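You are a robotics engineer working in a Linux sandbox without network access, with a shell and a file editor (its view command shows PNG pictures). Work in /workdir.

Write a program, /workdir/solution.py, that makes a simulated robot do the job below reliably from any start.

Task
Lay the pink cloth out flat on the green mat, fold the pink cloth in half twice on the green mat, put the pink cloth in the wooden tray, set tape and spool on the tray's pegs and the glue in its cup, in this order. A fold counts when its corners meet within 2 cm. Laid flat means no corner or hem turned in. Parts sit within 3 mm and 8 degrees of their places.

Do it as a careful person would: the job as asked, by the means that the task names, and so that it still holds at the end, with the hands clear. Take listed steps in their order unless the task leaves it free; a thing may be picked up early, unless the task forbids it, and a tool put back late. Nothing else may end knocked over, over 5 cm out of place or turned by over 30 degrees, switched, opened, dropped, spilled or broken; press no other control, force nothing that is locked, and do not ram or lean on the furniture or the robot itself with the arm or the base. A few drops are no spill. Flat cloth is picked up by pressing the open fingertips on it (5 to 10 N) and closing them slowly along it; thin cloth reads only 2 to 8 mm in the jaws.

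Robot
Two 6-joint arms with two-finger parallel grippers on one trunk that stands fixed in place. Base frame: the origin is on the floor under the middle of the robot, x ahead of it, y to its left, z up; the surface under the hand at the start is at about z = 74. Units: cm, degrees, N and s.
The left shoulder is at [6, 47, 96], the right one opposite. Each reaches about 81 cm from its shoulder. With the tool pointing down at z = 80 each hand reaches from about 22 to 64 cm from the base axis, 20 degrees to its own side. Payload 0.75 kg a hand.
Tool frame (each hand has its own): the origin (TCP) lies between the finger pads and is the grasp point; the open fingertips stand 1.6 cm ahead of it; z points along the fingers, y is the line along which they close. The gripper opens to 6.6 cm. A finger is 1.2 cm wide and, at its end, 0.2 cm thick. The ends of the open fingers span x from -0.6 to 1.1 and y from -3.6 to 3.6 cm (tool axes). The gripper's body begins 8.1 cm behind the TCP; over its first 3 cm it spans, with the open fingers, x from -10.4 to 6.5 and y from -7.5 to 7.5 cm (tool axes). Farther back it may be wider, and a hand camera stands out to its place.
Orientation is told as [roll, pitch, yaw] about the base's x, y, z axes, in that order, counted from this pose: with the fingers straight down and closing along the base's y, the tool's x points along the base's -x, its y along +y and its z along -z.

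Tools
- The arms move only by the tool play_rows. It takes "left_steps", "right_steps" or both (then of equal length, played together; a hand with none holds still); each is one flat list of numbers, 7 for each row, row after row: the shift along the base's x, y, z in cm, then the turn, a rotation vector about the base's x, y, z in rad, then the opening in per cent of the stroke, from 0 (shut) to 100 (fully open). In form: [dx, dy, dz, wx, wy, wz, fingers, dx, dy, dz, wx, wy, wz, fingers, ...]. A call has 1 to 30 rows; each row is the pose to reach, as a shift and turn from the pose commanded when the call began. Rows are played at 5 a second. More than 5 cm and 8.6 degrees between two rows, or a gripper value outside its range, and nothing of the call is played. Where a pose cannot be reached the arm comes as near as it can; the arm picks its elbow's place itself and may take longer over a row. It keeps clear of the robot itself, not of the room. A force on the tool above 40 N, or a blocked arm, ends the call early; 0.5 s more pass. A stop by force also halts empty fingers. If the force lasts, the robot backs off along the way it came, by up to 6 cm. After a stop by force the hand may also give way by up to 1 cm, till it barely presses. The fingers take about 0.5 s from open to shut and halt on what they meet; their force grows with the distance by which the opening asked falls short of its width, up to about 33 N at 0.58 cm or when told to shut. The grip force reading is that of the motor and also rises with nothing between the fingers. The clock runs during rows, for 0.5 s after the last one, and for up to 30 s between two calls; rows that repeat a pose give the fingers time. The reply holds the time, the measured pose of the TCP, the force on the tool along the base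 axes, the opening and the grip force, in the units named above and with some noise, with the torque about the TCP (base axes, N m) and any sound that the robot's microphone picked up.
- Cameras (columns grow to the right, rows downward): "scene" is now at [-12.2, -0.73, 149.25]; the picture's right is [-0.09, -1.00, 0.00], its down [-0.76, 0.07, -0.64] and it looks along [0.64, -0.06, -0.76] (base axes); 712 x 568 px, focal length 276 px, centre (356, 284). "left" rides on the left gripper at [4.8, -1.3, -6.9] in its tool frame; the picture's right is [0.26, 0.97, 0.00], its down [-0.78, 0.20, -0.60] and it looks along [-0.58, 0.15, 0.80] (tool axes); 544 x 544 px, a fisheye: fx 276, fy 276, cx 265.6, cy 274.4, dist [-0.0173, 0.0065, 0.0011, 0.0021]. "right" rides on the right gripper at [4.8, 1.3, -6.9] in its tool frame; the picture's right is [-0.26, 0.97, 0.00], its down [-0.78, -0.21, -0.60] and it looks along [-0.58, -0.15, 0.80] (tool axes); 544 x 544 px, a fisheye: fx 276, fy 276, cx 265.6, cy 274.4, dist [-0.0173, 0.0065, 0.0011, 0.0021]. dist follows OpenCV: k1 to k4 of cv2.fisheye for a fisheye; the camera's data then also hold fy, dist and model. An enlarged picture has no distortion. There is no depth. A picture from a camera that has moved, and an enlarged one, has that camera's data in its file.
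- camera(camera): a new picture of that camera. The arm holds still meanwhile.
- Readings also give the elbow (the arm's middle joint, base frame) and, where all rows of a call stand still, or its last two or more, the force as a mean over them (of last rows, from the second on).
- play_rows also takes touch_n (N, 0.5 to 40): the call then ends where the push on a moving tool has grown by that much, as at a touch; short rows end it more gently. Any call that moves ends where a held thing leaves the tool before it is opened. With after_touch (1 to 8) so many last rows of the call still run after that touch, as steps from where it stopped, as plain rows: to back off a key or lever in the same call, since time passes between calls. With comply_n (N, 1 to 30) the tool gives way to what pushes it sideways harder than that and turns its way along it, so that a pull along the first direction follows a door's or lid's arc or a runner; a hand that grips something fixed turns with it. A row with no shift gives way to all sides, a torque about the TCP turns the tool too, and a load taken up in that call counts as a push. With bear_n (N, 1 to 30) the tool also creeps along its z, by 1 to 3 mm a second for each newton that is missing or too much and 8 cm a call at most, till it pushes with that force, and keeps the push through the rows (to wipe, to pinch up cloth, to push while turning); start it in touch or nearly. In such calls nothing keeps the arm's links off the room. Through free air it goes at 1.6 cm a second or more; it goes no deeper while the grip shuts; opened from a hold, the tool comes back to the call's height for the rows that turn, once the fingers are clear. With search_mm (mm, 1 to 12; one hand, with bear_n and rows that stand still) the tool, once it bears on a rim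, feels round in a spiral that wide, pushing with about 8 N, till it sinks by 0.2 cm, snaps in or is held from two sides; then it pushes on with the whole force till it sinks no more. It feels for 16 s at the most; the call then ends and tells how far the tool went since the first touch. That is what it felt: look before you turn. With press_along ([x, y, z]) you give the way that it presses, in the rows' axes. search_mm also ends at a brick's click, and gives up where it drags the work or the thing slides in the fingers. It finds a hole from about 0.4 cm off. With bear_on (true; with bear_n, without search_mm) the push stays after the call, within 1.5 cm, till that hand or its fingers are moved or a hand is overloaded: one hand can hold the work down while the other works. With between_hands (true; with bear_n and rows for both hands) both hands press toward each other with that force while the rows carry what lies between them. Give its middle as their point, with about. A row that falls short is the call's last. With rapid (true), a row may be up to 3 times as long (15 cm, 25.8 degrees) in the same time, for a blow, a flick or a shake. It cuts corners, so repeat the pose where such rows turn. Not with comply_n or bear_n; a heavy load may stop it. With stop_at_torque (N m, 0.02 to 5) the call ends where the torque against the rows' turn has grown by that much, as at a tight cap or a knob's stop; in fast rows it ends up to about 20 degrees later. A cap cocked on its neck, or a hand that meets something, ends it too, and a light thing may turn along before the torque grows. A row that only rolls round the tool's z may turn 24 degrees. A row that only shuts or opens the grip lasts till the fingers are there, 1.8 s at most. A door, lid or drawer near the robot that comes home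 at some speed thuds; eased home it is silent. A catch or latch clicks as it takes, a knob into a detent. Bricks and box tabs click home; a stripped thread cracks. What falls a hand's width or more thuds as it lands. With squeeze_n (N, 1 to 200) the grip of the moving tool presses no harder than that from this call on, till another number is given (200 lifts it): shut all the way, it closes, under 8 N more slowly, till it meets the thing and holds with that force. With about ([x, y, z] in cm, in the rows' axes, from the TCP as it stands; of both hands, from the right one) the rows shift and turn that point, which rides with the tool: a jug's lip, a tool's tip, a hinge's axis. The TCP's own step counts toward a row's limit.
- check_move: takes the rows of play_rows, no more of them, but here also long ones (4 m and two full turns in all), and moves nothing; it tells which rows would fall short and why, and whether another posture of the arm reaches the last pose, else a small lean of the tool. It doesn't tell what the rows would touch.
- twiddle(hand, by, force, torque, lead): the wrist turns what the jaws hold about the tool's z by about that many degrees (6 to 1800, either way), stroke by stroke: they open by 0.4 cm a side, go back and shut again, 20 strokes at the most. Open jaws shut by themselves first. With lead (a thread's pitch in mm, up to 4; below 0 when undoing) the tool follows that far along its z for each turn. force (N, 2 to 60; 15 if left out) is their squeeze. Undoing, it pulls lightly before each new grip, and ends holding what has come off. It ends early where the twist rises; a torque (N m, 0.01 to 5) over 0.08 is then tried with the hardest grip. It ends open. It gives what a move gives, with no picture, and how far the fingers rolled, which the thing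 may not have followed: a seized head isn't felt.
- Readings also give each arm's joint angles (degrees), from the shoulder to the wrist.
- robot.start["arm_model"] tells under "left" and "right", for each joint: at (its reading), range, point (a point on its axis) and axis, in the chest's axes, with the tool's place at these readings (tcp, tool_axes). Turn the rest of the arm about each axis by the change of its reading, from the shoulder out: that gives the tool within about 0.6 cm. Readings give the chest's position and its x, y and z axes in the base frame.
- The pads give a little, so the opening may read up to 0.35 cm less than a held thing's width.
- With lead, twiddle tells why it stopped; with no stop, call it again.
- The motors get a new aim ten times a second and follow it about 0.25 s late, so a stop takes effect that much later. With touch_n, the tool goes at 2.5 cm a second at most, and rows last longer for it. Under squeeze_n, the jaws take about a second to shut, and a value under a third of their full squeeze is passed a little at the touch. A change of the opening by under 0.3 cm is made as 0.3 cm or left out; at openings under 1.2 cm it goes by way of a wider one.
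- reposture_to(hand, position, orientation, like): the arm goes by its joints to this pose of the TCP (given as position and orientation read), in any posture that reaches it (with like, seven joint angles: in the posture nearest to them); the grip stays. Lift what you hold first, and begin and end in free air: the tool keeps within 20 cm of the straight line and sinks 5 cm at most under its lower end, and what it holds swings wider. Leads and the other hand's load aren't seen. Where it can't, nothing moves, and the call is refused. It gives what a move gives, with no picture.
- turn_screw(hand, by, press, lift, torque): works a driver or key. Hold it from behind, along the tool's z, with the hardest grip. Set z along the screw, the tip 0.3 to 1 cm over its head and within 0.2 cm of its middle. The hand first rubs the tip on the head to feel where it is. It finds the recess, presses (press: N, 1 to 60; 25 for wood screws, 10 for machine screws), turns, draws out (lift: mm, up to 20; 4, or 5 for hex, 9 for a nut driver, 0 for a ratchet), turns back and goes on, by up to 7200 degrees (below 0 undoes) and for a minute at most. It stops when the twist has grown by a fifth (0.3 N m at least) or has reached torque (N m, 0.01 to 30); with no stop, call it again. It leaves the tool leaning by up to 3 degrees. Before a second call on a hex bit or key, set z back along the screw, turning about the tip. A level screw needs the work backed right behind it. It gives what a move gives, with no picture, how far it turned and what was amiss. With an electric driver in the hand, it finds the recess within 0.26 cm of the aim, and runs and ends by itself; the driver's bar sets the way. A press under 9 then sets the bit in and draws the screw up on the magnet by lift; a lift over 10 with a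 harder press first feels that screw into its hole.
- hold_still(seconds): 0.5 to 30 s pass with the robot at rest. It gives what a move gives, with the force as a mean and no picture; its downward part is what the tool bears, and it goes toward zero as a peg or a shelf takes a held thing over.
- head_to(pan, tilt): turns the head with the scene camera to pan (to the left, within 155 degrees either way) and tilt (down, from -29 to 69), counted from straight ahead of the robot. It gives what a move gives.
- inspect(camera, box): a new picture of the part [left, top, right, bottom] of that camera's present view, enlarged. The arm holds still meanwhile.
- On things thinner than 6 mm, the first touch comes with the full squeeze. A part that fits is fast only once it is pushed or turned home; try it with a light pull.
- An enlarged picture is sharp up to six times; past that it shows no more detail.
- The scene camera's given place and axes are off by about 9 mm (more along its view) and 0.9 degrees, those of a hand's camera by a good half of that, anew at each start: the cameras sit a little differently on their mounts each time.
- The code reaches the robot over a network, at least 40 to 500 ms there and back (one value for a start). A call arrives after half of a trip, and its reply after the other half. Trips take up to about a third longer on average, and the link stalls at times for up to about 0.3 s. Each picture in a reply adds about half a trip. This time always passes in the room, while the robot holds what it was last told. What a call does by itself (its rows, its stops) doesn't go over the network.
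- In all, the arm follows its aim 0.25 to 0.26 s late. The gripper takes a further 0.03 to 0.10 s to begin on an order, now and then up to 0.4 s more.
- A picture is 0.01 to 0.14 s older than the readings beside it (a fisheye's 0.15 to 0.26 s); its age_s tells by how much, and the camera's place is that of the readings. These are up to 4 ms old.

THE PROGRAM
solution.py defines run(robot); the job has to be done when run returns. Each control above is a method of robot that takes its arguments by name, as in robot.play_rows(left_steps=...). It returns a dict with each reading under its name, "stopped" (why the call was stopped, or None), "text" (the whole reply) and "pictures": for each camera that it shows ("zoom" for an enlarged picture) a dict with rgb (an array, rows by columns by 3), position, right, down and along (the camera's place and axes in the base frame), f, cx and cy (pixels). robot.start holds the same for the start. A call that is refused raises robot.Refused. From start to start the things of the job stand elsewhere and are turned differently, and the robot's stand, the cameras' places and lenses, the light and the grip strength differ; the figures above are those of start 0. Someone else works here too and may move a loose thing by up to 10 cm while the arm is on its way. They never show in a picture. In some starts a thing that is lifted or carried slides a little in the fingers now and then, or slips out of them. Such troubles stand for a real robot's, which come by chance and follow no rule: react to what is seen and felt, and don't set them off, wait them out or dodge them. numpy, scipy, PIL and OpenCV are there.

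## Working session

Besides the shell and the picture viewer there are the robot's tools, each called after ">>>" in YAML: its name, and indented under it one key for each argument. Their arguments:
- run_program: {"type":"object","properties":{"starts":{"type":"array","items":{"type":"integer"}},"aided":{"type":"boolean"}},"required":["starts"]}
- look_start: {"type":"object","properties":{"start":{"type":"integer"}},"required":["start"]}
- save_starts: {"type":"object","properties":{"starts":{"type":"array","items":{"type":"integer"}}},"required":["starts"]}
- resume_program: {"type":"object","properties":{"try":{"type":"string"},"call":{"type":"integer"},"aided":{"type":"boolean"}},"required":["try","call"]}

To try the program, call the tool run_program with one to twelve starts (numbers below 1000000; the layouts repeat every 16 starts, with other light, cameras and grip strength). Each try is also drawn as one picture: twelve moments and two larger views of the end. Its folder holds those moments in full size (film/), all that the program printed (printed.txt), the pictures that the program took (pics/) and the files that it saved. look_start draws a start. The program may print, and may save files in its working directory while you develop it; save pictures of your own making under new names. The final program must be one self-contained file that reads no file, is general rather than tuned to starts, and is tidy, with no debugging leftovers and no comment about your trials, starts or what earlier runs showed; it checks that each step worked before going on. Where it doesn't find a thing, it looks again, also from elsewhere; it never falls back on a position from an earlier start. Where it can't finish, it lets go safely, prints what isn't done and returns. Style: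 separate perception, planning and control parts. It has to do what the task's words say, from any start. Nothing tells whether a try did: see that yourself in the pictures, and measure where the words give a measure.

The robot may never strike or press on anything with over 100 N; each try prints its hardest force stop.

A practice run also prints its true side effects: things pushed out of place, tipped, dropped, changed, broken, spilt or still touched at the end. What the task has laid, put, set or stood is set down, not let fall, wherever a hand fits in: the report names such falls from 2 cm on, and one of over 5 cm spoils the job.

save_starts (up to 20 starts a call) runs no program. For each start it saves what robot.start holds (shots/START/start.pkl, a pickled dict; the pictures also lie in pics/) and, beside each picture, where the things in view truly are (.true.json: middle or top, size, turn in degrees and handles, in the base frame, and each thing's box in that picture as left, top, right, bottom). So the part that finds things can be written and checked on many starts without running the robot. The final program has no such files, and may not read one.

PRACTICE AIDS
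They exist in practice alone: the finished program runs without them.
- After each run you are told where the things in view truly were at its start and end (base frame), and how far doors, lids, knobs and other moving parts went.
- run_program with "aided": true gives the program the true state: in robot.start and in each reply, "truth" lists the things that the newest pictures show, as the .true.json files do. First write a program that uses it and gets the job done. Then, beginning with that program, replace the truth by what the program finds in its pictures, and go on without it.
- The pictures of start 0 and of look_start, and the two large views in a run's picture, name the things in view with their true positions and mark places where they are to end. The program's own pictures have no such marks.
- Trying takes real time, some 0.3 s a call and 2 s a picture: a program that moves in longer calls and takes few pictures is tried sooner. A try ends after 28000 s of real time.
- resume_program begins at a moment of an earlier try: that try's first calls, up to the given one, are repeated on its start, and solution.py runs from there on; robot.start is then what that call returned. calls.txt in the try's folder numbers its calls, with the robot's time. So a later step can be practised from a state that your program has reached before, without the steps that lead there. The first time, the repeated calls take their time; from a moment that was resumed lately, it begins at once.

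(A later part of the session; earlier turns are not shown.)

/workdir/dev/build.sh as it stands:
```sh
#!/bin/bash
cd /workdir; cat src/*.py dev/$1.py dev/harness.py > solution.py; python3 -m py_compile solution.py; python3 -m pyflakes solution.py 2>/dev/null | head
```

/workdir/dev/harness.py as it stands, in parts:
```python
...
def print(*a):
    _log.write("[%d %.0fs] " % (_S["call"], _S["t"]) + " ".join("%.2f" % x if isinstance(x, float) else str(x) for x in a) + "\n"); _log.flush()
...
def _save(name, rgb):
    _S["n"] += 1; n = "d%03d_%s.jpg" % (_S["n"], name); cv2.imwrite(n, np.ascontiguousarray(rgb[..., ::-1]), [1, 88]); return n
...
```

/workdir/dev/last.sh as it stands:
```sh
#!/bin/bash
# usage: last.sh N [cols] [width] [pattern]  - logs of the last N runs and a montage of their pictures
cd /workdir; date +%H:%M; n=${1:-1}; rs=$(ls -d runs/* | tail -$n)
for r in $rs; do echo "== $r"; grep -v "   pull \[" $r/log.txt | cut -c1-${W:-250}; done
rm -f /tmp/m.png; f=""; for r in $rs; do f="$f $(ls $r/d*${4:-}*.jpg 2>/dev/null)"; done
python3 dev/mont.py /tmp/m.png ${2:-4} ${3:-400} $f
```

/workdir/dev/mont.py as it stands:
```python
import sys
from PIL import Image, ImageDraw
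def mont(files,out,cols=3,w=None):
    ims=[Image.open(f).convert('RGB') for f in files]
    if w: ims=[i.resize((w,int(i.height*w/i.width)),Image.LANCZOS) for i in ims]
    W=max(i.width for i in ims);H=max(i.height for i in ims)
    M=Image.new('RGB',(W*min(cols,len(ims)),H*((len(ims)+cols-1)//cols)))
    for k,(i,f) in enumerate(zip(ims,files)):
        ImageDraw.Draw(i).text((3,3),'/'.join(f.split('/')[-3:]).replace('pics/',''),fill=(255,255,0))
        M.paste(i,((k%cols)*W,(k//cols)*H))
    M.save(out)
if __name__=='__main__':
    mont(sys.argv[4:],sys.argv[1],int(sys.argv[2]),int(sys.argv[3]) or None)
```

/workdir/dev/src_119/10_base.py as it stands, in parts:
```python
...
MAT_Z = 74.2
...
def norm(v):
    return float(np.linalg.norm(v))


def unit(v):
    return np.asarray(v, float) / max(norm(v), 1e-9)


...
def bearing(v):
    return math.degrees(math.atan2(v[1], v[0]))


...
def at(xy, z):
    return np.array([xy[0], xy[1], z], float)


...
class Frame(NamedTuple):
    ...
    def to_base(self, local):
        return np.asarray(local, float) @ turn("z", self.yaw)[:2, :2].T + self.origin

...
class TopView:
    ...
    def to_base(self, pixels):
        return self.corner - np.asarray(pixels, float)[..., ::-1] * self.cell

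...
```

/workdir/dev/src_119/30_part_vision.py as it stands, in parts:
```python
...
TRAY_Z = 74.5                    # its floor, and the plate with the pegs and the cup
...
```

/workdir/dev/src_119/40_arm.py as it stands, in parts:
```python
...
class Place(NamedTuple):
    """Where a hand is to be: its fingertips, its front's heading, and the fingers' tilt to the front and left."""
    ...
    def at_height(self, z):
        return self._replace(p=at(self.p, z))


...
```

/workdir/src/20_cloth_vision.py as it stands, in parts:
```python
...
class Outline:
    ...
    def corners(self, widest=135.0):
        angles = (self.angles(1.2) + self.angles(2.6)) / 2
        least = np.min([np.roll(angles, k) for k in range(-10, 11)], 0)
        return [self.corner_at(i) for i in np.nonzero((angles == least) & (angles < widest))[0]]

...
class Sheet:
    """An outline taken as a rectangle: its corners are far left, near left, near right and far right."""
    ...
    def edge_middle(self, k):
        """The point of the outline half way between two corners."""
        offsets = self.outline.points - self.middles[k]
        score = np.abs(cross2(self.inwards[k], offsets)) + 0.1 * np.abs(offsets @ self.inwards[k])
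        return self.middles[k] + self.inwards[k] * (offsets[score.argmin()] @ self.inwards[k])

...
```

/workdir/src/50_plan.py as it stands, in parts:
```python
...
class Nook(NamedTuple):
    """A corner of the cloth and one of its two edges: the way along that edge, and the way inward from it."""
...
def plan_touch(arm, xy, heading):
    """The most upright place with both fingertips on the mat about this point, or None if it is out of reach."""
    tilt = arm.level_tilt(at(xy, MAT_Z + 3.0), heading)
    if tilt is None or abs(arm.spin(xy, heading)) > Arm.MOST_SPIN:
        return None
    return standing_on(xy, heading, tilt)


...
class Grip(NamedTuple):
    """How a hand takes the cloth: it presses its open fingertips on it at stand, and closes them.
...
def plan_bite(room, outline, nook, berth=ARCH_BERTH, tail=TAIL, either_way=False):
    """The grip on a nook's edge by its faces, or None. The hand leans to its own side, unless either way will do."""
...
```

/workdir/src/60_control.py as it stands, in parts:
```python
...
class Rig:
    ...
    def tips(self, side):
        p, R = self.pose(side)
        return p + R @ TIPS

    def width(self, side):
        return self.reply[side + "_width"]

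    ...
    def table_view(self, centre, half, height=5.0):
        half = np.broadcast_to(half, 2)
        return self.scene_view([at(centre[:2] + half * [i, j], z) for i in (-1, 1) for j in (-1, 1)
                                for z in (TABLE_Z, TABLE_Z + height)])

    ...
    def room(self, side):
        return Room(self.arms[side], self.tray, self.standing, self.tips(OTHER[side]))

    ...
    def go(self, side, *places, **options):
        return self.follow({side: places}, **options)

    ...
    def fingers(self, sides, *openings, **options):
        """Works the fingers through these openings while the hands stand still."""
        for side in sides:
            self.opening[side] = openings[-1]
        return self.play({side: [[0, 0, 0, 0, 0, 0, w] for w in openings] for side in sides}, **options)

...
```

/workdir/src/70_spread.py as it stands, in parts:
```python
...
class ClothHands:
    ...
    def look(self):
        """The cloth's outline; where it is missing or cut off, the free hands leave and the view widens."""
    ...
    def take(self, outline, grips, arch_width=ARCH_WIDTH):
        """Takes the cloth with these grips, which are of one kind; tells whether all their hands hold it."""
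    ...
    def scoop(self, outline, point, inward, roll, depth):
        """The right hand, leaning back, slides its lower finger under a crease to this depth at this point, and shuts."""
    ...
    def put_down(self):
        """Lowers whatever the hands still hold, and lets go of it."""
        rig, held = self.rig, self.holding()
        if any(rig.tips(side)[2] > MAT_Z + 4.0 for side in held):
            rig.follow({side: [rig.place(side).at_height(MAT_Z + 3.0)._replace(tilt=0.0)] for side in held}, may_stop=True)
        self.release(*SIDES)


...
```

```bash
cd /workdir; dev/last.sh 2 6 300
```

```text
05:55
== runs/131_start13
[1 322s] 119 fold2(F); stow(S) 05:47:46
[2 322s]   look d001_scene.jpg cover 0.49 [[65.1, 3.5, 74.3], [30.6, 6.8, 75.1], [29.8, 6.5, 75.0], [64.4, 4.1, 74.3]] 0.51
[3 322s]   look d002_scene.jpg cover 0.49 [[65.1, 3.5, 74.3], [30.6, 6.8, 75.1], [29.8, 6.5, 75.0], [64.4, 4.1, 74.3]] 0.51
[3 322s]   folded? 1 flaw 0.43 rough 0.00 cover 0.489 sides [35.26 17.25 34.71 17.11] diag [38.99 38.96] dents [0.23 0.15 0.16 0.18] cham [0.56 0.78 0.16 0.34] ext 20.4 mid [46.8  -3.35] TRUE gap 0.9 far-near L [0.8 0.3 0.1] R [ 0.7 -0.6  0. ]
[11 341s]      mouth [('l', array([39.16,  6.06, 76.35]), array([ 0.9, -0.6,  2.8])), ('r', array([ 38.44, -11.15,  76.25]), array([-3.8, -2.8,  4.5]))] [array([-0.08, -1.  ]), array([0.07, 1.  ])] ['d003_mouth_l.jpg', 'd004_mouth_r.jpg']
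[12 344s]      slid None [('l', array([0.19, 0.01, 0.34]), -38, array([ 5.2, -3.5, -4.1])), ('r', array([ 0.01, -0.11,  0.32]), 38, array([-3. , -3.2,  2.8]))]
[12 344s]      vary {}
[15 348s]      atcorner [('l', array([31.68,  4.09,  0.79]), array([-0.01, -0.01,  0.36]))] 
[18 353s]      atcorner [('r', array([30.92, -8.49,  0.62]), array([-0.07, -0.01,  0.12]))] 
[19 354s]   take [('left', 'B-45/-4', array([37.2 ,  3.94]), -94, 33, 0.3), ('right', 'B+36/-4', array([36.47, -9.13]), 86, 33, 0.8)] -> True [0.2, 0.2]
[20 354s]   overhangs [array([4.04, 1.83]), array([3.43, 2.18])]
[21 354s]   HELD shut d005_shut.jpg corner-tips [-2.5  1.9  0.9] [-3.4  2.   1.4] tips [31.5  3.4  1.2] [31.  -7.7  1.1] far [64.   3.5  0. ] [62.9  4.2  0. ] [0.2, 0.2]
[23 356s]   look d006_scene.jpg cover 0.40 [[63.6, 3.4, 74.3], [30.8, 3.5, 81.4], [30.0, 3.7, 81.7], [62.5, 4.1, 74.3]] 0.46
[23 356s]   layers depth -3.88
[23 356s] STAGE turn_over [0.2, 0.2]
[25 360s]   look d007_scene.jpg cover 0.23 [[52.4, 4.8, 74.3], [27.1, 3.7, 92.2], [27.5, 3.6, 93.0], [51.3, 5.4, 74.3]] 0.37
[26 360s]   HELD raised d008_raised.jpg corner-tips [-1.1  0.   2.7] [-0.7 -0.1  3.5] tips [28.6  3.8 15.2] [28.2 -8.5 15.2] far [52.8  4.9  0. ] [51.7  5.5  0. ] [0.18, 0.2]
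[26 360s]    goal [48.27 -3.18] -0.84 13.04
[29 366s]   HELD down  corner-tips [1.7 0.9 2.2] [2.1 0.9 2.4] tips [48.3  3.1  1.8] [48.2 -9.5  1.7] far [52.8  4.9  0. ] [51.7  5.5  0. ] [0.18, 0.18]
[38 377s]   look d011_scene.jpg cover 0.24 [[52.4, 4.8, 74.3], [50.9, 5.0, 74.6], [51.9, 5.4, 74.4], [51.4, 5.4, 74.3]] 0.27
[38 377s]   folded? 2 flaw 0.35 rough 0.00 cover 0.244 sides [17.31 17.34 17.21 17.45] diag [24.89 24.1 ] dents [0.08 0.1  0.04 0.16] cham [0.53 0.22 0.32 0.11] ext 10.5 mid [43.34 -3.24] TRUE gap 1.5 far-near L [-1.  -0.4  0.2] R [ 1.  -0.6  0. ] L-
[39 377s]   look d012_scene.jpg cover 0.24 [[52.4, 4.8, 74.3], [50.9, 5.0, 74.6], [51.9, 5.4, 74.4], [51.4, 5.4, 74.3]] 0.27
[40 377s]   look d013_scene.jpg cover 0.24 [[52.4, 4.8, 74.3], [50.9, 5.0, 74.6], [51.9, 5.4, 74.4], [51.4, 5.4, 74.3]] 0.27
[40 377s] STAGE turn_packet [1.38, 1.38]
[47 395s] SURVEY Frame(origin=array([ 51.66, -41.82]), yaw=np.float64(0.0998735253156282)) [('tape', array([-9.8 ,  0.65]), ([23.8, -33.1, 74.8], 0)), ('spool', array([-7.97, -1.98]), ([25.6, -44.1, 76.0], 0)), ('glue', array([-6.88, -9.29]), ([26.5,
[48 395s]   look d014_scene.jpg cover 0.24 [[42.3, 0.9, 74.3], [41.5, -0.5, 74.6], [41.6, 0.6, 74.5], [41.4, 0.1, 74.4]] 0.26
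[48 395s]   folded? 2 flaw 0.38 rough 0.01 cover 0.241 sides [17.18 17.25 17.39 17.17] diag [24.12 24.66] dents [0.07 0.14 0.07 0.17] cham [0.27 0.46 0.31 0.29] ext 15.1 mid [48.31 -9.67] TRUE gap 1.6 far-near L [-0.1 -1.1  0.1] R [ 0.9  0.8 -0.1] L-
[48 395s] STAGE take_packet [0.0, 0.0]
[52 401s]      mouth [('r', array([ 50.03, -19.46,  75.77]), array([ 0.5, -0.2,  2.3]))] [array([0.24, 0.97])] ['d015_mouth_r.jpg']
[53 404s]      slid None [('r', array([ 0.13, -0.29,  0.32]), 38, array([-0.5, -0.9,  2.2]))]
[53 404s]      vary {}
[54 406s]      atcorner [('r', array([ 47.48, -15.11,   0.6 ]), array([0.33, 0.11, 0.21]))] 
[55 407s]   scooped 0.17
[56 408s] STAGE draw_into [0.0, 0.17]
[60 415s]      TIGHT -0.9 [array([ 52.66, -42.09,  79.3 ]), array([ 52.67, -49.09,  75.8 ])]
[62 421s]      TIGHT 0.1 [array([ 52.68, -52.59,  80.8 ]), array([ 52.68, -52.59,  87.5 ])]
[66 428s] SURVEY Frame(origin=array([ 51.66, -41.82]), yaw=np.float64(0.10780890676210042)) [('tape', array([-9.8 ,  0.65]), ([23.8, -33.1, 74.8], 0)), ('spool', array([-7.98, -1.98]), ([25.6, -44.1, 76.0], 0)), ('glue', array([-6.89, -9.29]), ([26.5
[67 428s]   look d016_scene.jpg cover 0.27 [[43.7, -30.9, 74.6], [44.7, -34.4, 74.9], [43.9, -30.9, 74.8], [43.4, -31.3, 74.7]] 0.26
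[67 428s]   folded? 2 flaw 3.19 rough 0.19 cover 0.268 sides [18.59 20.29 17.02 17.7 ] diag [26.97 24.96] dents [0.11 0.2  0.42 0.31] cham [1.12 0.57 2.23 0.01] ext 11.1 mid [ 51.62 -40.92] TRUE gap 3.7 far-near L [ 0.8 -3.5  0.1] R [ 0.3  0.4 -0.1] 
[67 428s] STOWED True
[67 428s] 05:51:29
[67 428s] real time 223
== runs/132_start8
[1 285s] 119 fold2(F); stow(S) 05:51:58
[2 285s]   look d001_scene.jpg cover 0.49 [[65.6, 4.3, 74.3], [31.5, 7.5, 74.7], [31.0, 7.8, 74.9], [65.1, 4.8, 74.3]] 0.50
[3 285s]   look d002_scene.jpg cover 0.49 [[65.6, 4.3, 74.3], [31.5, 7.5, 74.7], [31.0, 7.8, 74.9], [65.1, 4.8, 74.3]] 0.50
[3 285s]   folded? 1 flaw 0.34 rough 0.00 cover 0.487 sides [34.54 17.17 34.91 17.31] diag [38.96 38.58] dents [0.31 0.   0.06 0.11] cham [0.62 0.34 0.26 0.25] ext 19.8 mid [46.65 -2.9 ] TRUE gap 0.7 far-near L [ 0.5 -0.3 -0.2] R [ 0.5 -0.5  0. ]
[11 305s]      mouth [('l', array([40.22,  6.57, 76.42]), array([ 1.3, -0.7,  3.4])), ('r', array([ 37.9 , -10.86,  76.39]), array([-3.2, -1.7,  3. ]))] [array([-0.09, -1.  ]), array([0.1, 1. ])] ['d003_mouth_l.jpg', 'd004_mouth_r.jpg']
[12 308s]      slid None [('l', array([0.12, 0.08, 0.27]), -38, array([ 5.6, -4.4, -4.6])), ('r', array([ 0.01, -0.09,  0.29]), 38, array([-3.3, -4.3,  3. ]))]
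[12 308s]      vary {}
[15 312s]      atcorner [('l', array([32.1 ,  4.67,  0.93]), array([-0.05, -0.06,  0.5 ]))] 
[18 316s]      atcorner [('r', array([30.51, -7.46,  0.62]), array([-0.06,  0.19,  0.18]))] 
[19 322s]   take [('left', 'B-45/-5', array([37.65,  4.51]), -95, 33, 0.3), ('right', 'B+45/-5', array([36.03, -8.46]), 84, 33, 0.2)] -> True [0.19, 0.22]
[20 322s]   overhangs [array([3.77, 2.6 ]), array([2.88, 1.17])]
[21 322s]   HELD shut d005_shut.jpg corner-tips [-2.7  2.1  1.9] [-3.2  2.2  2.2] tips [31.9  4.1  1.3] [30.5 -6.9  1.1] far [63.5  3.4  0. ] [62.9  3.9  0. ] [0.19, 0.22]
[23 324s]   look d006_scene.jpg cover 0.41 [[64.3, 3.7, 74.3], [32.0, 4.9, 82.3], [31.5, 5.1, 82.6], [63.7, 4.2, 74.3]] 0.45
[23 324s]   layers depth -3.88
[23 324s] STAGE turn_over [0.19, 0.22]
[25 329s]   look d007_scene.jpg cover 0.24 [[52.9, 4.8, 74.3], [28.4, 3.4, 92.7], [28.5, 3.1, 93.2], [51.7, 5.3, 74.3]] 0.37
[26 329s]   HELD raised d008_raised.jpg corner-tips [-0.7  0.4  3.3] [-0.6  0.1  3.8] tips [28.3  2.7 15.1] [28.1 -9.5 15.2] far [52.1  4.5  0. ] [50.9  5.   0. ] [0.19, 0.22]
[26 329s]    goal [47.85 -3.14] -3.31 13.19
[29 335s]   HELD down  corner-tips [1.7 1.8 2.1] [1.6 2.1 2.2] tips [47.7  2.6  1.8] [46.9 -9.   1.7] far [52.4  4.4  0. ] [51.4  4.9  0. ] [0.22, 0.15]
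[38 346s]   look d011_scene.jpg cover 0.24 [[53.2, 4.7, 74.3], [51.8, 5.0, 74.5], [52.7, 4.9, 74.4], [52.2, 5.2, 74.3]] 0.26
[38 346s]   folded? 2 flaw 1.08 rough 0.11 cover 0.238 sides [16.7  18.14 16.52 17.48] diag [22.96 25.66] dents [0.13 0.13 0.03 0.2 ] cham [0.37 0.75 0.1  1.17] ext 17.6 mid [43.29 -2.69] TRUE gap 1.4 far-near L [-0.9  0.1  0.1] R [ 1.  -0.5  0. ] L-
[39 346s]   look d012_scene.jpg cover 0.24 [[53.2, 4.7, 74.3], [51.8, 5.0, 74.5], [52.7, 4.9, 74.4], [52.2, 5.2, 74.3]] 0.26
[40 346s]   look d013_scene.jpg cover 0.24 [[53.2, 4.7, 74.3], [51.8, 5.0, 74.5], [52.7, 4.9, 74.4], [52.2, 5.2, 74.3]] 0.26
[40 346s] STAGE turn_packet [1.4, 1.36]
[47 366s] SURVEY Frame(origin=array([ 54.82, -47.31]), yaw=np.float64(-0.8449189682108796)) [('tape', array([-8.99, -1.64]), ([29.6, -40.5, 74.8], 0)), ('spool', array([-9.54, -2.69]), ([29.0, -49.8, 76.0], 0)), ('glue', array([-8.08, -0.64]), ([30.4
[48 366s]   look d014_scene.jpg cover 0.25 [[46.6, -4.2, 74.3], [45.7, -6.0, 74.4], [46.3, -4.7, 74.4], [46.1, -5.2, 74.3]] 0.26
[48 366s]   folded? 2 flaw 1.71 rough 0.10 cover 0.249 sides [16.88 17.3  18.81 17.14] diag [24.89 24.66] dents [0.32 0.13 0.14 0.27] cham [1.09 0.46 0.73 0.2 ] ext 14.1 mid [ 52.45 -14.47] TRUE gap 2.0 far-near L [-0.6 -1.3  0. ] R [0.5 1.  0. ] L-R
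[48 366s] STAGE take_packet [0.0, 0.0]
[52 373s]      mouth [('r', array([ 53.74, -23.64,  75.86]), array([ 0.8, -0.3,  3.5]))] [array([0.12, 0.99])] ['d015_mouth_r.jpg']
[53 376s]      slid None [('r', array([-0.02, -0.04,  0.12]), 29, array([ 8.1,  2.5, -3.6]))]
[53 376s]      vary {}
[54 378s]      atcorner [('r', array([ 51.76, -20.3 ,   0.3 ]), array([ 0.02, -0.29, -0.11]))] 
[55 379s]   scooped 0.22
[56 380s] STAGE draw_into [0.0, 0.22]
[60 388s]      TIGHT -0.9 [array([ 55.81, -47.61,  79.3 ]), array([ 55.7 , -54.61,  75.8 ])]
[62 392s]      TIGHT 0.1 [array([ 55.65, -58.11,  80.8 ]), array([ 55.65, -58.11,  87.5 ])]
[66 399s] SURVEY Frame(origin=array([ 54.82, -47.31]), yaw=np.float64(-0.8395715227463577)) [('tape', array([-9.  , -1.64]), ([29.6, -40.5, 74.8], 0)), ('spool', array([-9.53, -2.69]), ([29.0, -49.8, 76.0], 0)), ('glue', array([-8.08, -0.64]), ([30.4
[67 399s]   look d016_scene.jpg cover 0.28 [[49.3, -38.5, 74.6], [47.8, -42.0, 74.6], [49.1, -39.3, 74.7], [48.9, -39.5, 74.6]] 0.26
[67 399s]   folded? 2 flaw 3.00 rough 0.09 cover 0.277 sides [17.33 20.1  19.02 18.17] diag [24.99 27.65] dents [0.15 0.67 0.26 0.42] cham [0.05 1.31 0.85 0.91] ext 11.3 mid [ 55.58 -48.74] TRUE gap 3.8 far-near L [-1.3 -2.7 -0.1] R [0.4 1.  0. ] L-R
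[67 399s] STOWED True
[67 399s] 05:55:40
[67 399s] real time 223
```

View /tmp/m.png

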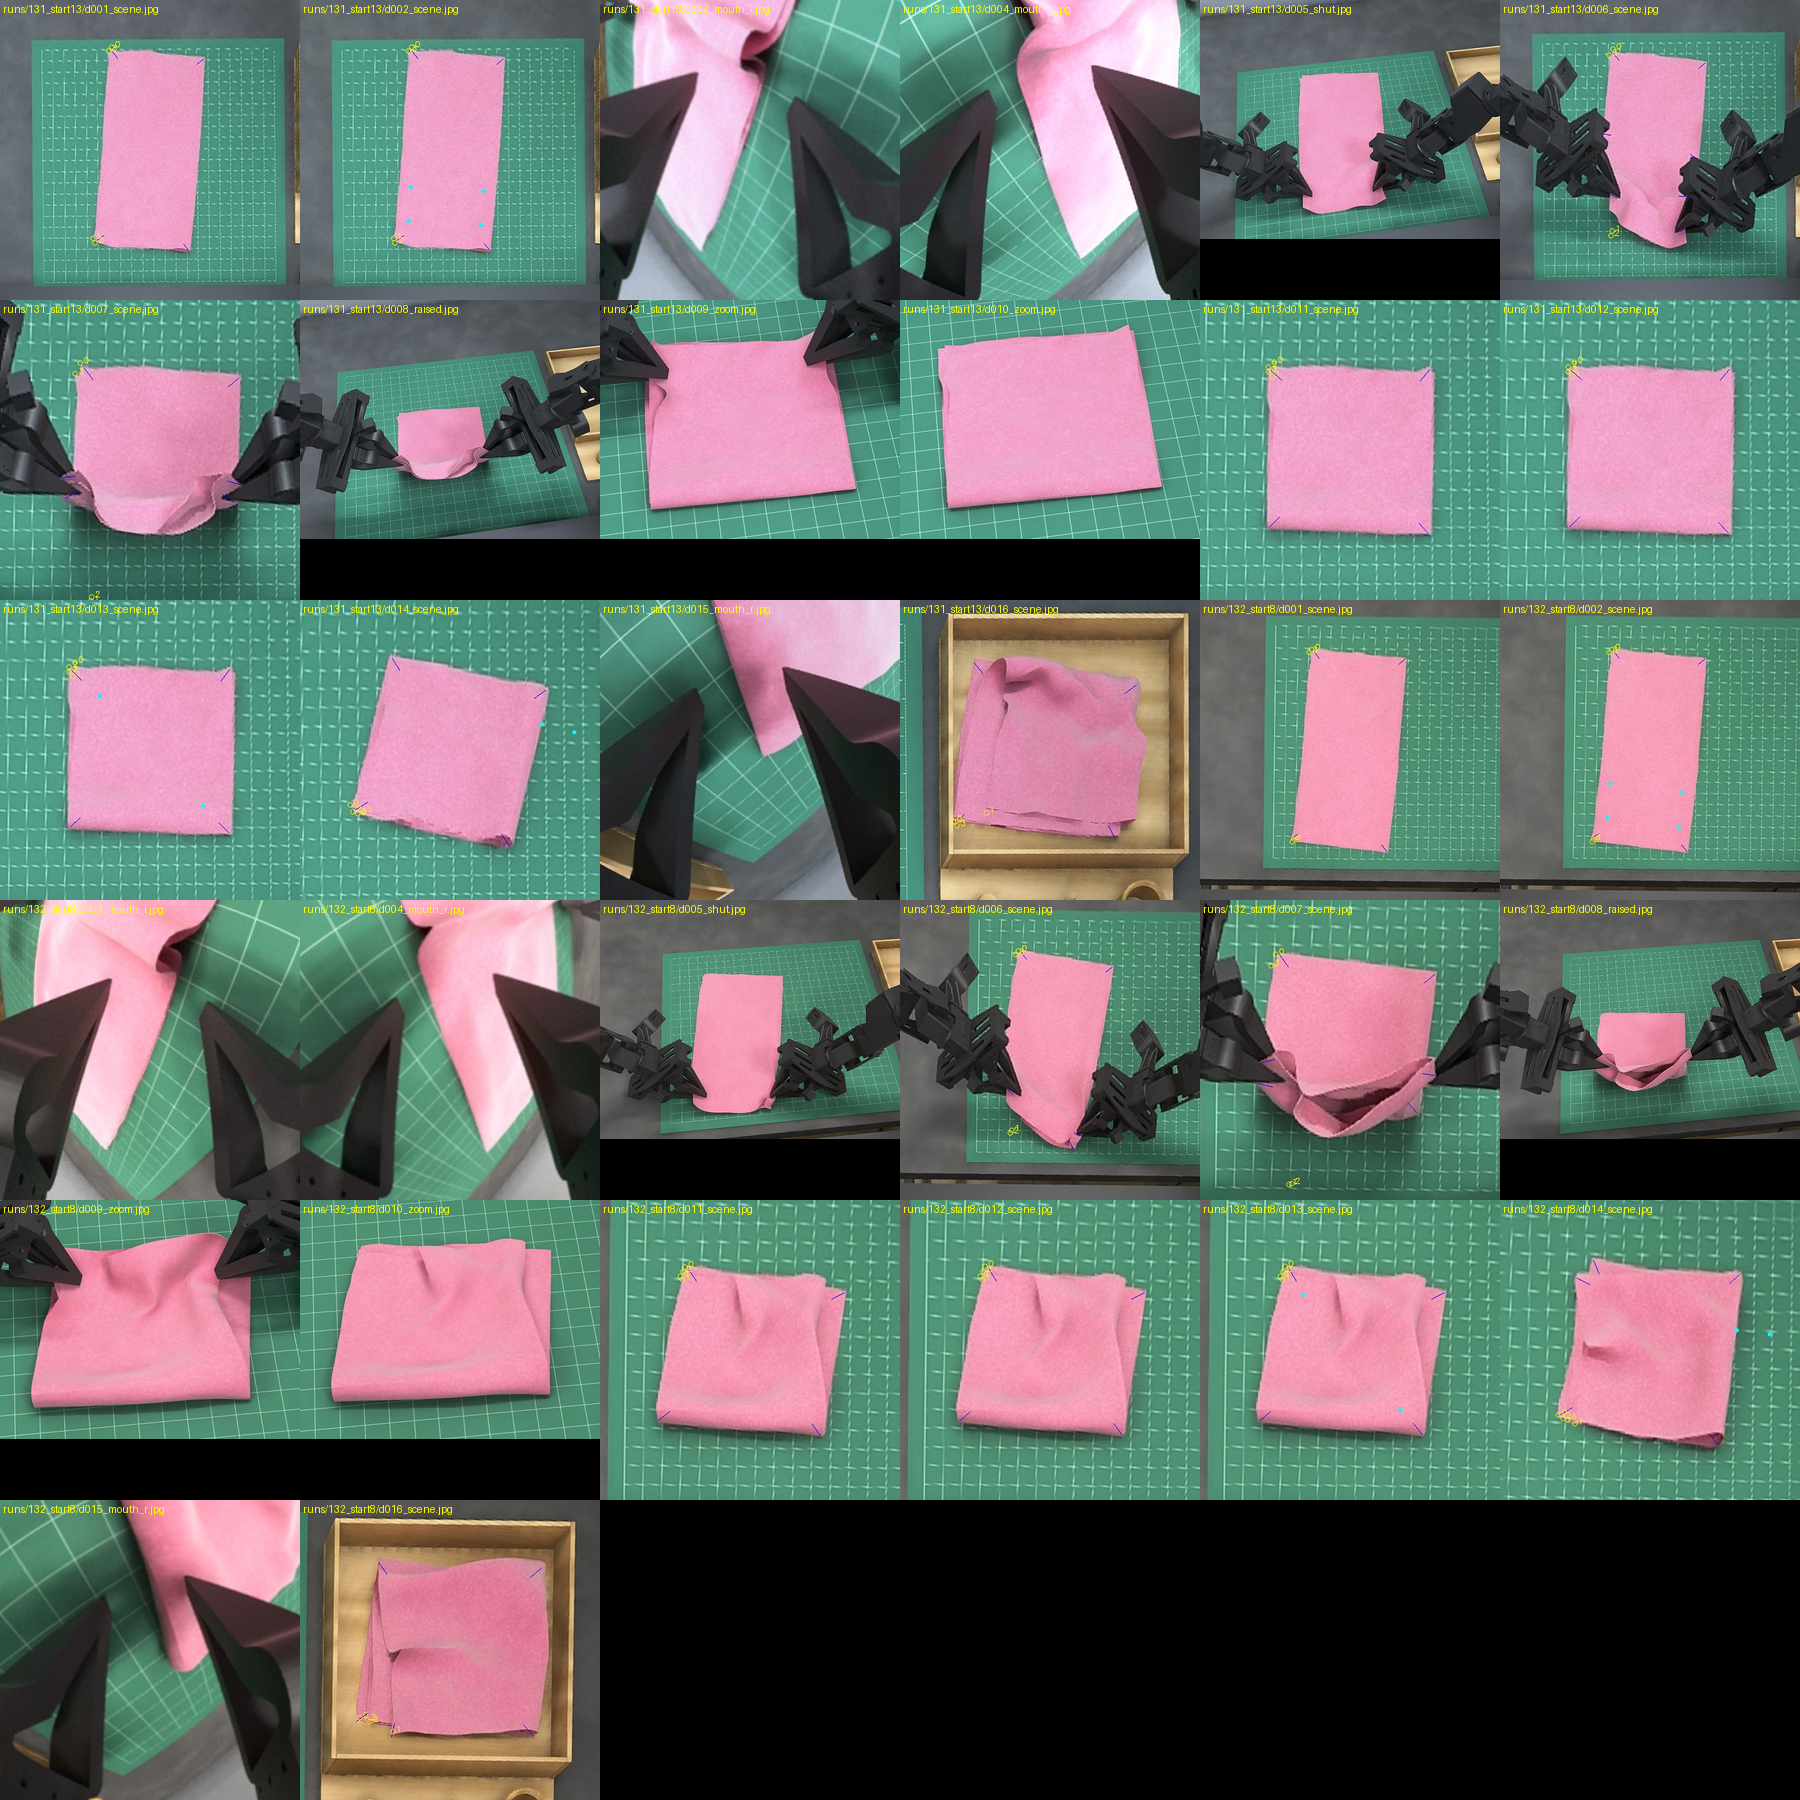

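```bash
cd /workdir; ls runs/131_start13/film runs/131_start13/pics | head -60; sed -n 185,215p runs/131_start13/calls.txt | cut -c1-200
```

```text
runs/131_start13/film:
00_321s.png
01_338s.png
02_338s.png
03_360s.png
04_360s.png
05_382s.png
06_382s.png
07_404s.png
08_404s.png
09_427s.png
10_427s.png
11_428s.png

runs/131_start13/pics:
176_zoom.json
176_zoom.png
178_zoom.json
178_zoom.png
179_zoom.json
179_zoom.png
181_zoom.json
181_zoom.png
187_left.json
187_left.png
188_right.json
188_right.png
197_zoom.json
197_zoom.png
198_zoom.json
198_zoom.png
200_zoom.json
200_zoom.png
203_zoom.json
203_zoom.png
204_zoom.json
204_zoom.png
207_zoom.json
207_zoom.png
208_zoom.json
208_zoom.png
209_zoom.json
209_zoom.png
214_zoom.json
214_zoom.png
215_zoom.json
215_zoom.png
216_zoom.json
216_zoom.png
217_zoom.json
217_zoom.png
218_zoom.json
218_zoom.png
221_zoom.json
221_zoom.png
226_zoom.json
226_zoom.png
227_zoom.json
227_zoom.png
229_zoom.json
185 390.3 s play_rows
186 395.0 s play_rows
187 395.1 s inspect
188 395.7 s inspect
189 399.5 s play_rows
190 399.6 s inspect
191 401.3 s play_rows
192 401.4 s camera
193 403.7 s play_rows
194 405.7 s play_rows
195 406.7 s play_rows
196 407.7 s play_rows
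197 409.5 s play_rows
198 409.6 s inspect
199 411.4 s play_rows
200 415.3 s play_rows
201 417.2 s play_rows
202 420.6 s play_rows
203 421.8 s play_rows
204 424.0 s play_rows
205 427.5 s play_rows
206 427.6 s inspect
207 428.2 s inspect
```

View /workdir/runs/131_start13/film.png

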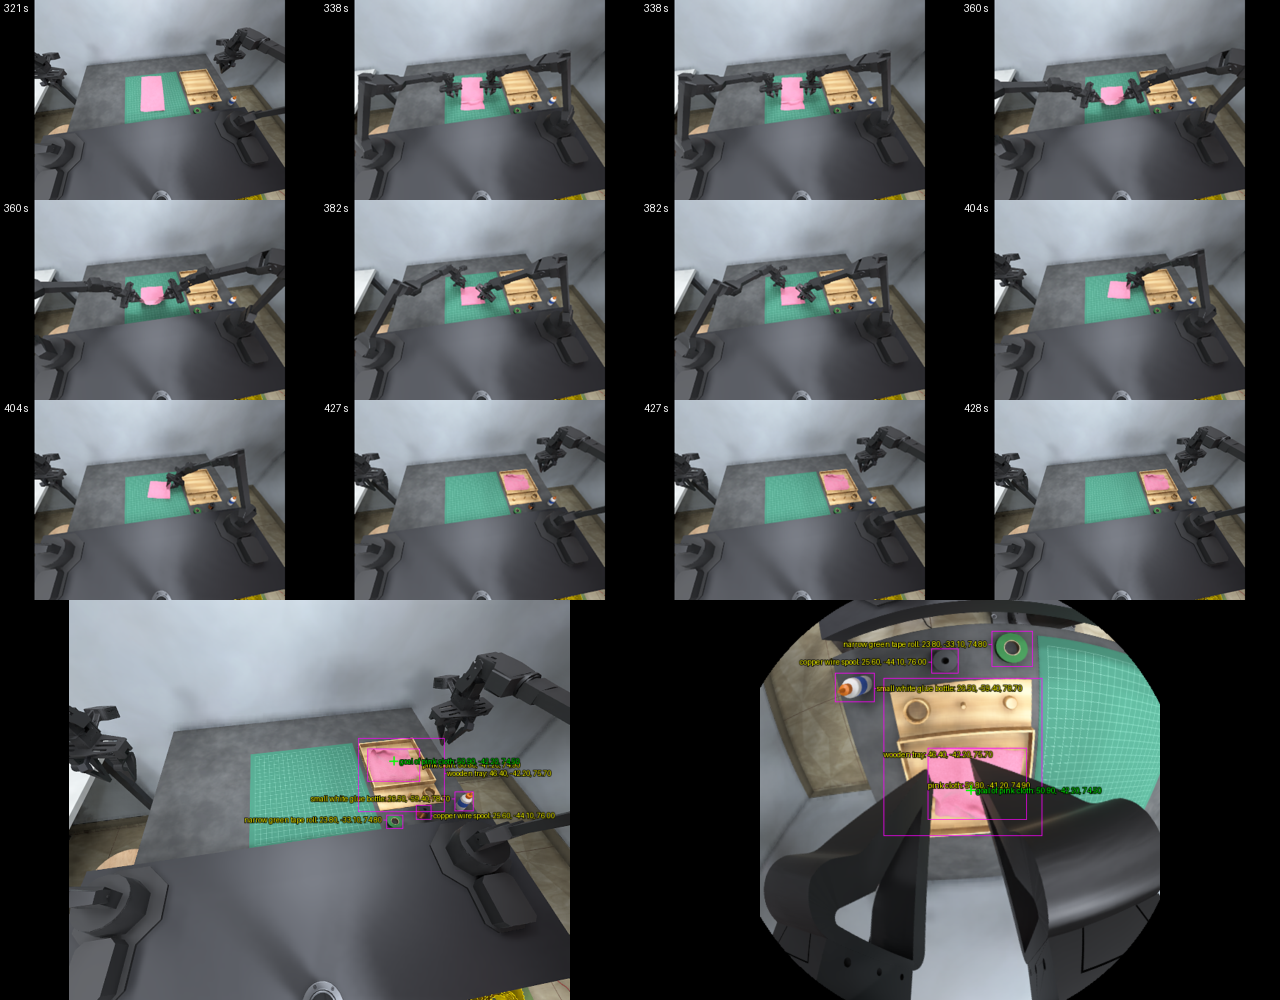

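```bash
cd /workdir; ls runs/131_start13/pics/*.png | tail -8; ls runs/132_start8/pics/*.png | tail -8;  ls runs/120_start8/pics/*.png | tail -8; python3 dev/mont.py /tmp/m.png 3 600 $(ls runs/131_start13/pics/*.png | tail -3) $(ls runs/132_start8/pics/*.png | tail -3) $(ls runs/120_start8/pics/*.png | tail -3)
```

```text
runs/131_start13/pics/221_zoom.png
runs/131_start13/pics/226_zoom.png
runs/131_start13/pics/227_zoom.png
runs/131_start13/pics/229_zoom.png
runs/131_start13/pics/231_right.png
runs/131_start13/pics/238_zoom.png
runs/131_start13/pics/247_zoom.png
runs/131_start13/pics/248_zoom.png
runs/132_start8/pics/203_zoom.png
runs/132_start8/pics/209_zoom.png
runs/132_start8/pics/210_zoom.png
runs/132_start8/pics/212_zoom.png
runs/132_start8/pics/214_right.png
runs/132_start8/pics/221_zoom.png
runs/132_start8/pics/229_zoom.png
runs/132_start8/pics/230_zoom.png
runs/120_start8/pics/194_zoom.png
runs/120_start8/pics/199_zoom.png
runs/120_start8/pics/200_zoom.png
runs/120_start8/pics/202_zoom.png
runs/120_start8/pics/205_right.png
runs/120_start8/pics/211_zoom.png
runs/120_start8/pics/220_zoom.png
runs/120_start8/pics/221_zoom.png
```

View /tmp/m.png

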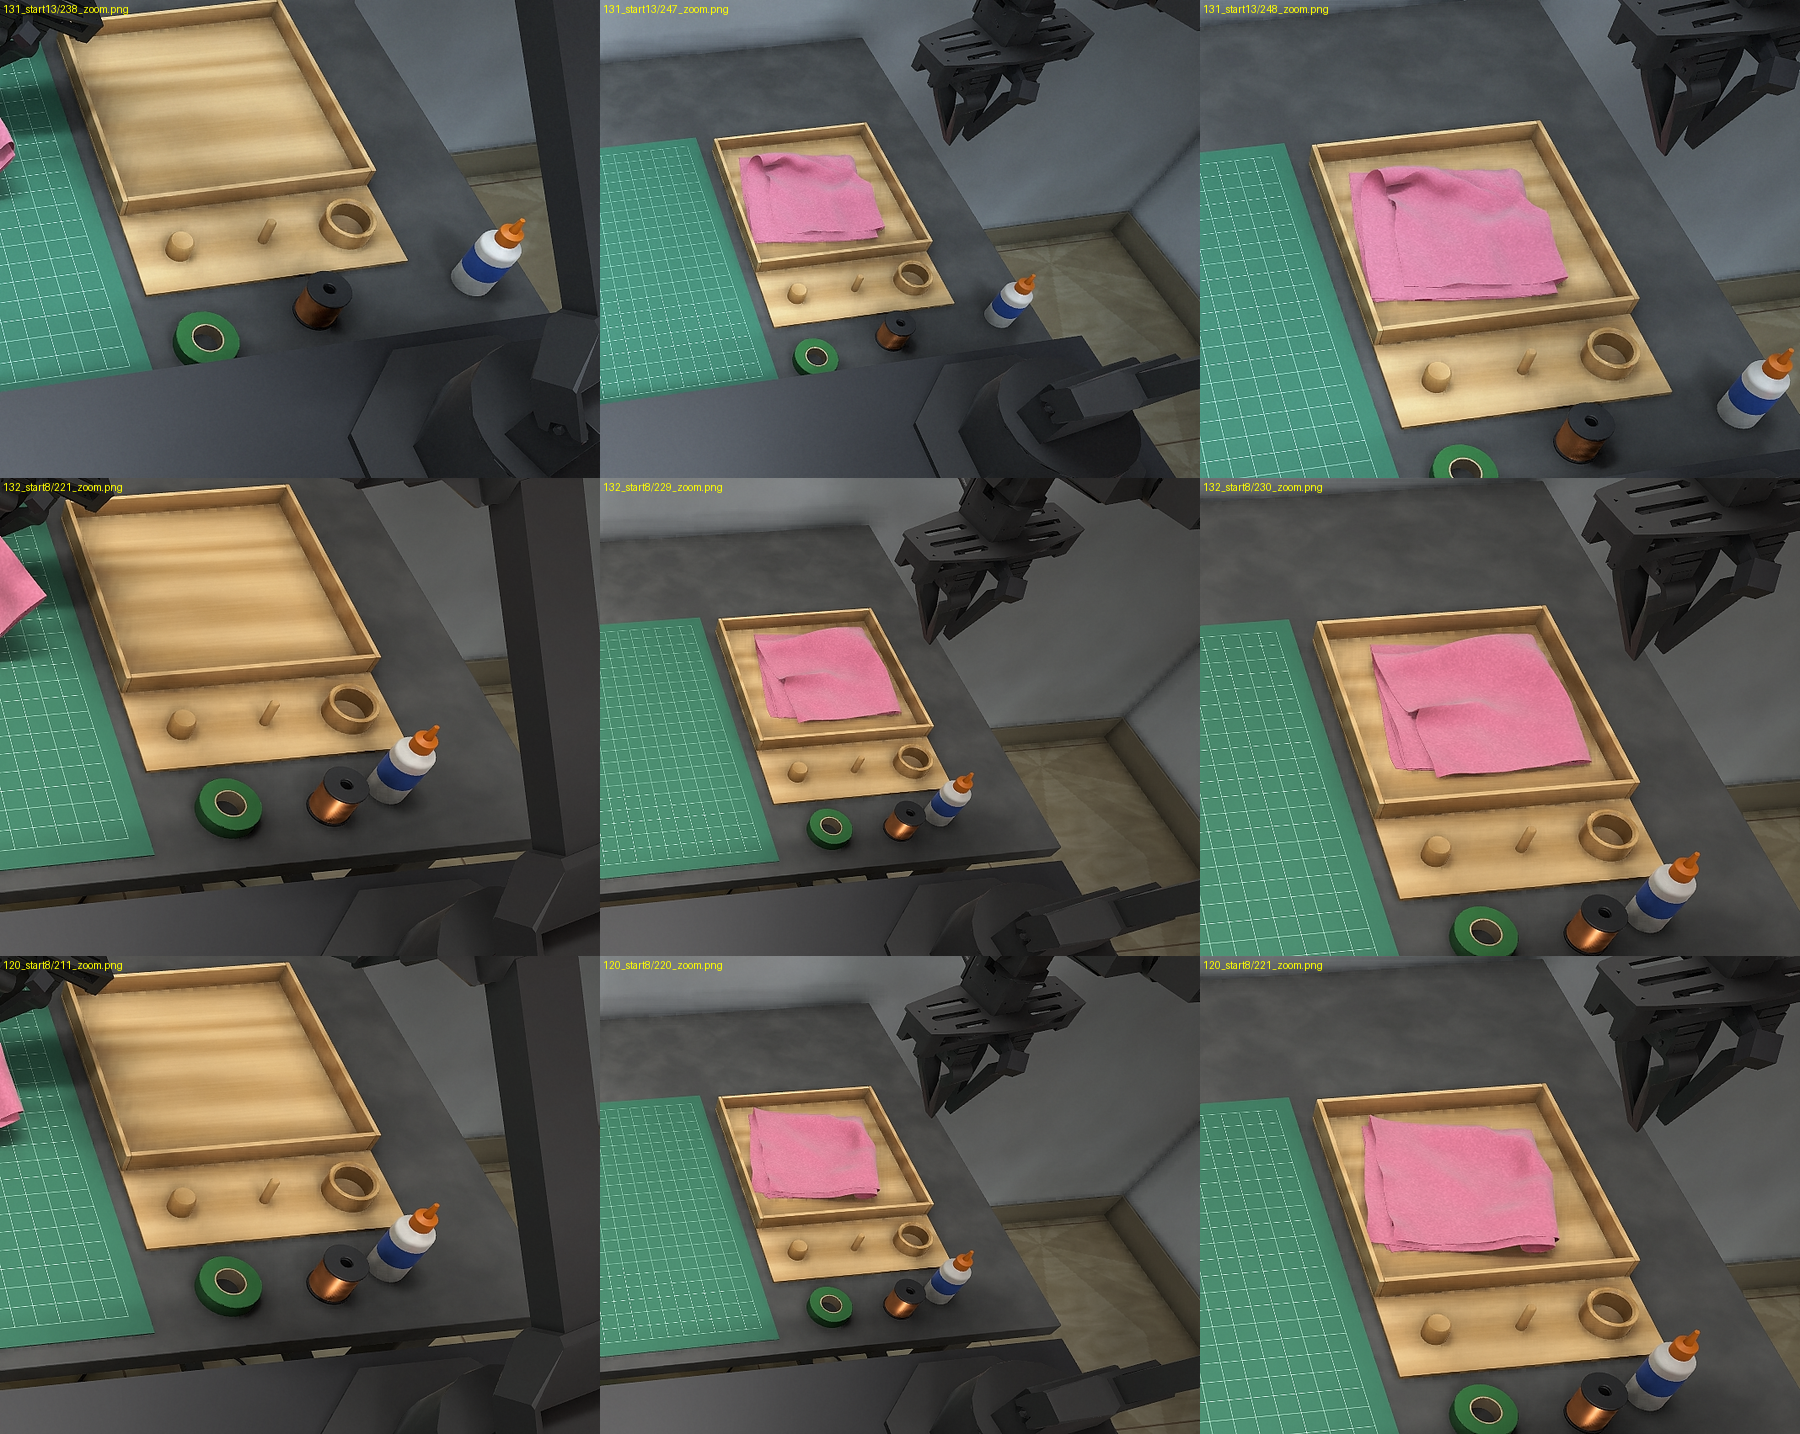

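```bash
cd /workdir; cat >> dev/r14.py <<'E'

def snap(rig, text):
    v = rig.table_view(rig.tray.to_base([0.0, 16.0]), (15.0, 30.0), 6.0); c = _tc()
    d = np.linalg.norm(c[:, None] - c, axis=2).max()
    print("  SNAP", text, _save(text, v.rgb), "gap %.1f" % d, (c - np.median(c, 0)).round(1).tolist(), rig.width("right"), rig.tips("right"))

def draw(S, roll, high=7.0, gap=2.0, out=((-9.25, 2.8), (-10.75, 6.3), (-10.75, 13.0)), low=1.3, y0=-7.25):
    rig, side, tray = S.rig, "right", S.rig.tray
    def place(x, y, z): return Place(at(tray.to_base([x, y]), z), tray.yaw, 0.0, roll)
    high = MAT_Z + high
    snap(rig, "taken")
    rig.go(side, rig.place(side).at_height(high), place(1.0, 25.0, high), speed=2.0); snap(rig, "up")
    rig.go(side, place(1.0, 13.0, high), place(1.0, -0.25, TRAY_Z + 4.8), speed=2.0); snap(rig, "over")
    rig.go(side, place(1.0, y0, TRAY_Z + low), speed=1.5, settle=1); snap(rig, "low")
    rig.fingers([side], gap); snap(rig, "open")
    rig.go(side, *[place(1.0, y, TRAY_Z + z) for y, z in out], speed=1.0)
    S.put_down(); snap(rig, "done")

def exp_scoop(S, roll=30.0, **k):
    p = Sheet(S.look(), S.rig.mat); snap(S.rig, "start")
    S.scoop(p.outline, p.edge_middle(2), p.inwards[2], roll, 2.9); draw(S, roll, **k)

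def exp_arch(S, width=2.4, roll=30.0, **k):
    rig = S.rig; p = Sheet(S.look(), rig.mat); snap(rig, "start")
    nook = Nook(p.corners[2], unit(p.corners[3] - p.corners[2]), p.inwards[2]); half = p.sides[2] / 2
    grip = plan_bite(rig.room("right"), p.outline, nook, half, half); print(_g(grip))
    S.take(p.outline, [grip], width); draw(S, roll, **k)

def exp_cross(S, inset=1.6, **k):
    rig = S.rig; p = Sheet(S.look(), rig.mat); snap(rig, "start")
    stand = plan_touch(rig.arms["right"], p.edge_middle(2) + inset * p.inwards[2], bearing(p.inwards[2]) - 90.0); print(stand)
    S.take(p.outline, [Grip("right", stand)]); draw(S, 0.0, **k)
E
dev/build.sh r14; printf '119 exp_scoop(S)\n119 exp_arch(S)\n119 exp_cross(S, gap=5.0, y0=-5.5, out=((-5.5,4.0),(-5.5,13.0)))\n' > dev/queue
```

```text
(no output)
```

>>> resume_program:
  try: "131_start13"
  call: 188
  aided: true

```text
start 13: the program ran to its end; ended at 429 s after 24 calls; force stops 0; side effects: none; picture: runs/133_start13/film.png
truly, at the start (base frame, cm): pink cloth middle [45.5, 39.6, 76.3], its own corners [[35.1, 45.5, 74.1], [41.1, 36.2, 74.1], [40.8, 34.7, 74.1], [56.1, 44.1, 74.1]], 24% lying open; green mat top [44.0, -5.0, 74.2], turned -90.0 degrees; wooden tray top [51.0, -42.0, 74.5], turned -90.0 degrees; narrow green tape roll middle [23.8, -33.1, 74.8], turned -180.0 degrees; copper wire spool middle [25.6, -44.1, 76.0], turned -165.0 degrees; small white glue bottle middle [26.5, -59.4, 78.7], turned 53.0 degrees; wooden tray middle [46.5, -42.0, 75.7], turned -90.0 degrees
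truly, at the end (base frame, cm): pink cloth middle [50.0, -39.2, 75.2], its own corners [[43.6, -30.2, 76.0], [42.5, -33.6, 74.9], [43.4, -30.3, 76.4], [43.2, -30.4, 75.9]], 23% lying open; green mat top [44.0, -5.0, 74.2], turned -90.0 degrees; wooden tray top [50.9, -42.2, 74.5], turned -90.0 degrees; narrow green tape roll middle [23.8, -33.1, 74.8], turned -180.0 degrees; copper wire spool middle [25.6, -44.1, 76.0], turned -165.0 degrees; small white glue bottle middle [26.5, -59.4, 78.7], turned 53.0 degrees; wooden tray middle [46.4, -42.2, 75.7], turned -90.0 degrees
```

>>> resume_program:
  try: "131_start13"
  call: 188
  aided: true

```text
start 13: the program ran to its end; ended at 448 s after 29 calls; force stops 0; side effects: none; picture: runs/134_start13/film.png
truly, at the start (base frame, cm): pink cloth middle [45.5, 39.6, 76.3], its own corners [[35.1, 45.5, 74.1], [41.1, 36.2, 74.1], [40.8, 34.7, 74.1], [56.1, 44.1, 74.1]], 24% lying open; green mat top [44.0, -5.0, 74.2], turned -90.0 degrees; wooden tray top [51.0, -42.0, 74.5], turned -90.0 degrees; narrow green tape roll middle [23.8, -33.1, 74.8], turned -180.0 degrees; copper wire spool middle [25.6, -44.1, 76.0], turned -165.0 degrees; small white glue bottle middle [26.5, -59.4, 78.7], turned 53.0 degrees; wooden tray middle [46.5, -42.0, 75.7], turned -90.0 degrees
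truly, at the end (base frame, cm): pink cloth middle [50.7, -40.1, 75.1], its own corners [[41.8, -31.8, 74.6], [41.8, -35.5, 74.9], [42.2, -31.3, 74.8], [41.7, -32.1, 74.6]], 25% lying open; green mat top [44.0, -5.0, 74.2], turned -90.0 degrees; wooden tray top [50.9, -42.2, 74.5], turned -90.0 degrees; narrow green tape roll middle [23.8, -33.1, 74.8], turned -180.0 degrees; copper wire spool middle [25.6, -44.1, 76.0], turned -165.0 degrees; small white glue bottle middle [26.5, -59.4, 78.7], turned 53.0 degrees; wooden tray middle [46.4, -42.2, 75.7], turned -90.0 degrees
```

>>> resume_program:
  try: "131_start13"
  call: 188
  aided: true

```text
start 13: the program ran to its end; ended at 428 s after 21 calls; force stops 0; side effects: none; picture: runs/135_start13/film.png
truly, at the start (base frame, cm): pink cloth middle [45.5, 39.6, 76.3], its own corners [[35.1, 45.5, 74.1], [41.1, 36.2, 74.1], [40.8, 34.7, 74.1], [56.1, 44.1, 74.1]], 24% lying open; green mat top [44.0, -5.0, 74.2], turned -90.0 degrees; wooden tray top [51.0, -42.0, 74.5], turned -90.0 degrees; narrow green tape roll middle [23.8, -33.1, 74.8], turned -180.0 degrees; copper wire spool middle [25.6, -44.1, 76.0], turned -165.0 degrees; small white glue bottle middle [26.5, -59.4, 78.7], turned 53.0 degrees; wooden tray middle [46.5, -42.0, 75.7], turned -90.0 degrees
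truly, at the end (base frame, cm): pink cloth middle [51.0, -41.1, 75.0], its own corners [[43.1, -30.9, 74.6], [42.7, -34.9, 74.9], [42.7, -32.9, 74.9], [42.6, -33.0, 74.7]], 25% lying open; green mat top [44.0, -5.0, 74.2], turned -90.0 degrees; wooden tray top [50.9, -42.2, 74.5], turned -90.0 degrees; narrow green tape roll middle [23.8, -33.1, 74.8], turned -180.0 degrees; copper wire spool middle [25.6, -44.1, 76.0], turned -165.0 degrees; small white glue bottle middle [26.5, -59.4, 78.7], turned 53.0 degrees; wooden tray middle [46.4, -42.2, 75.7], turned -90.0 degrees
```

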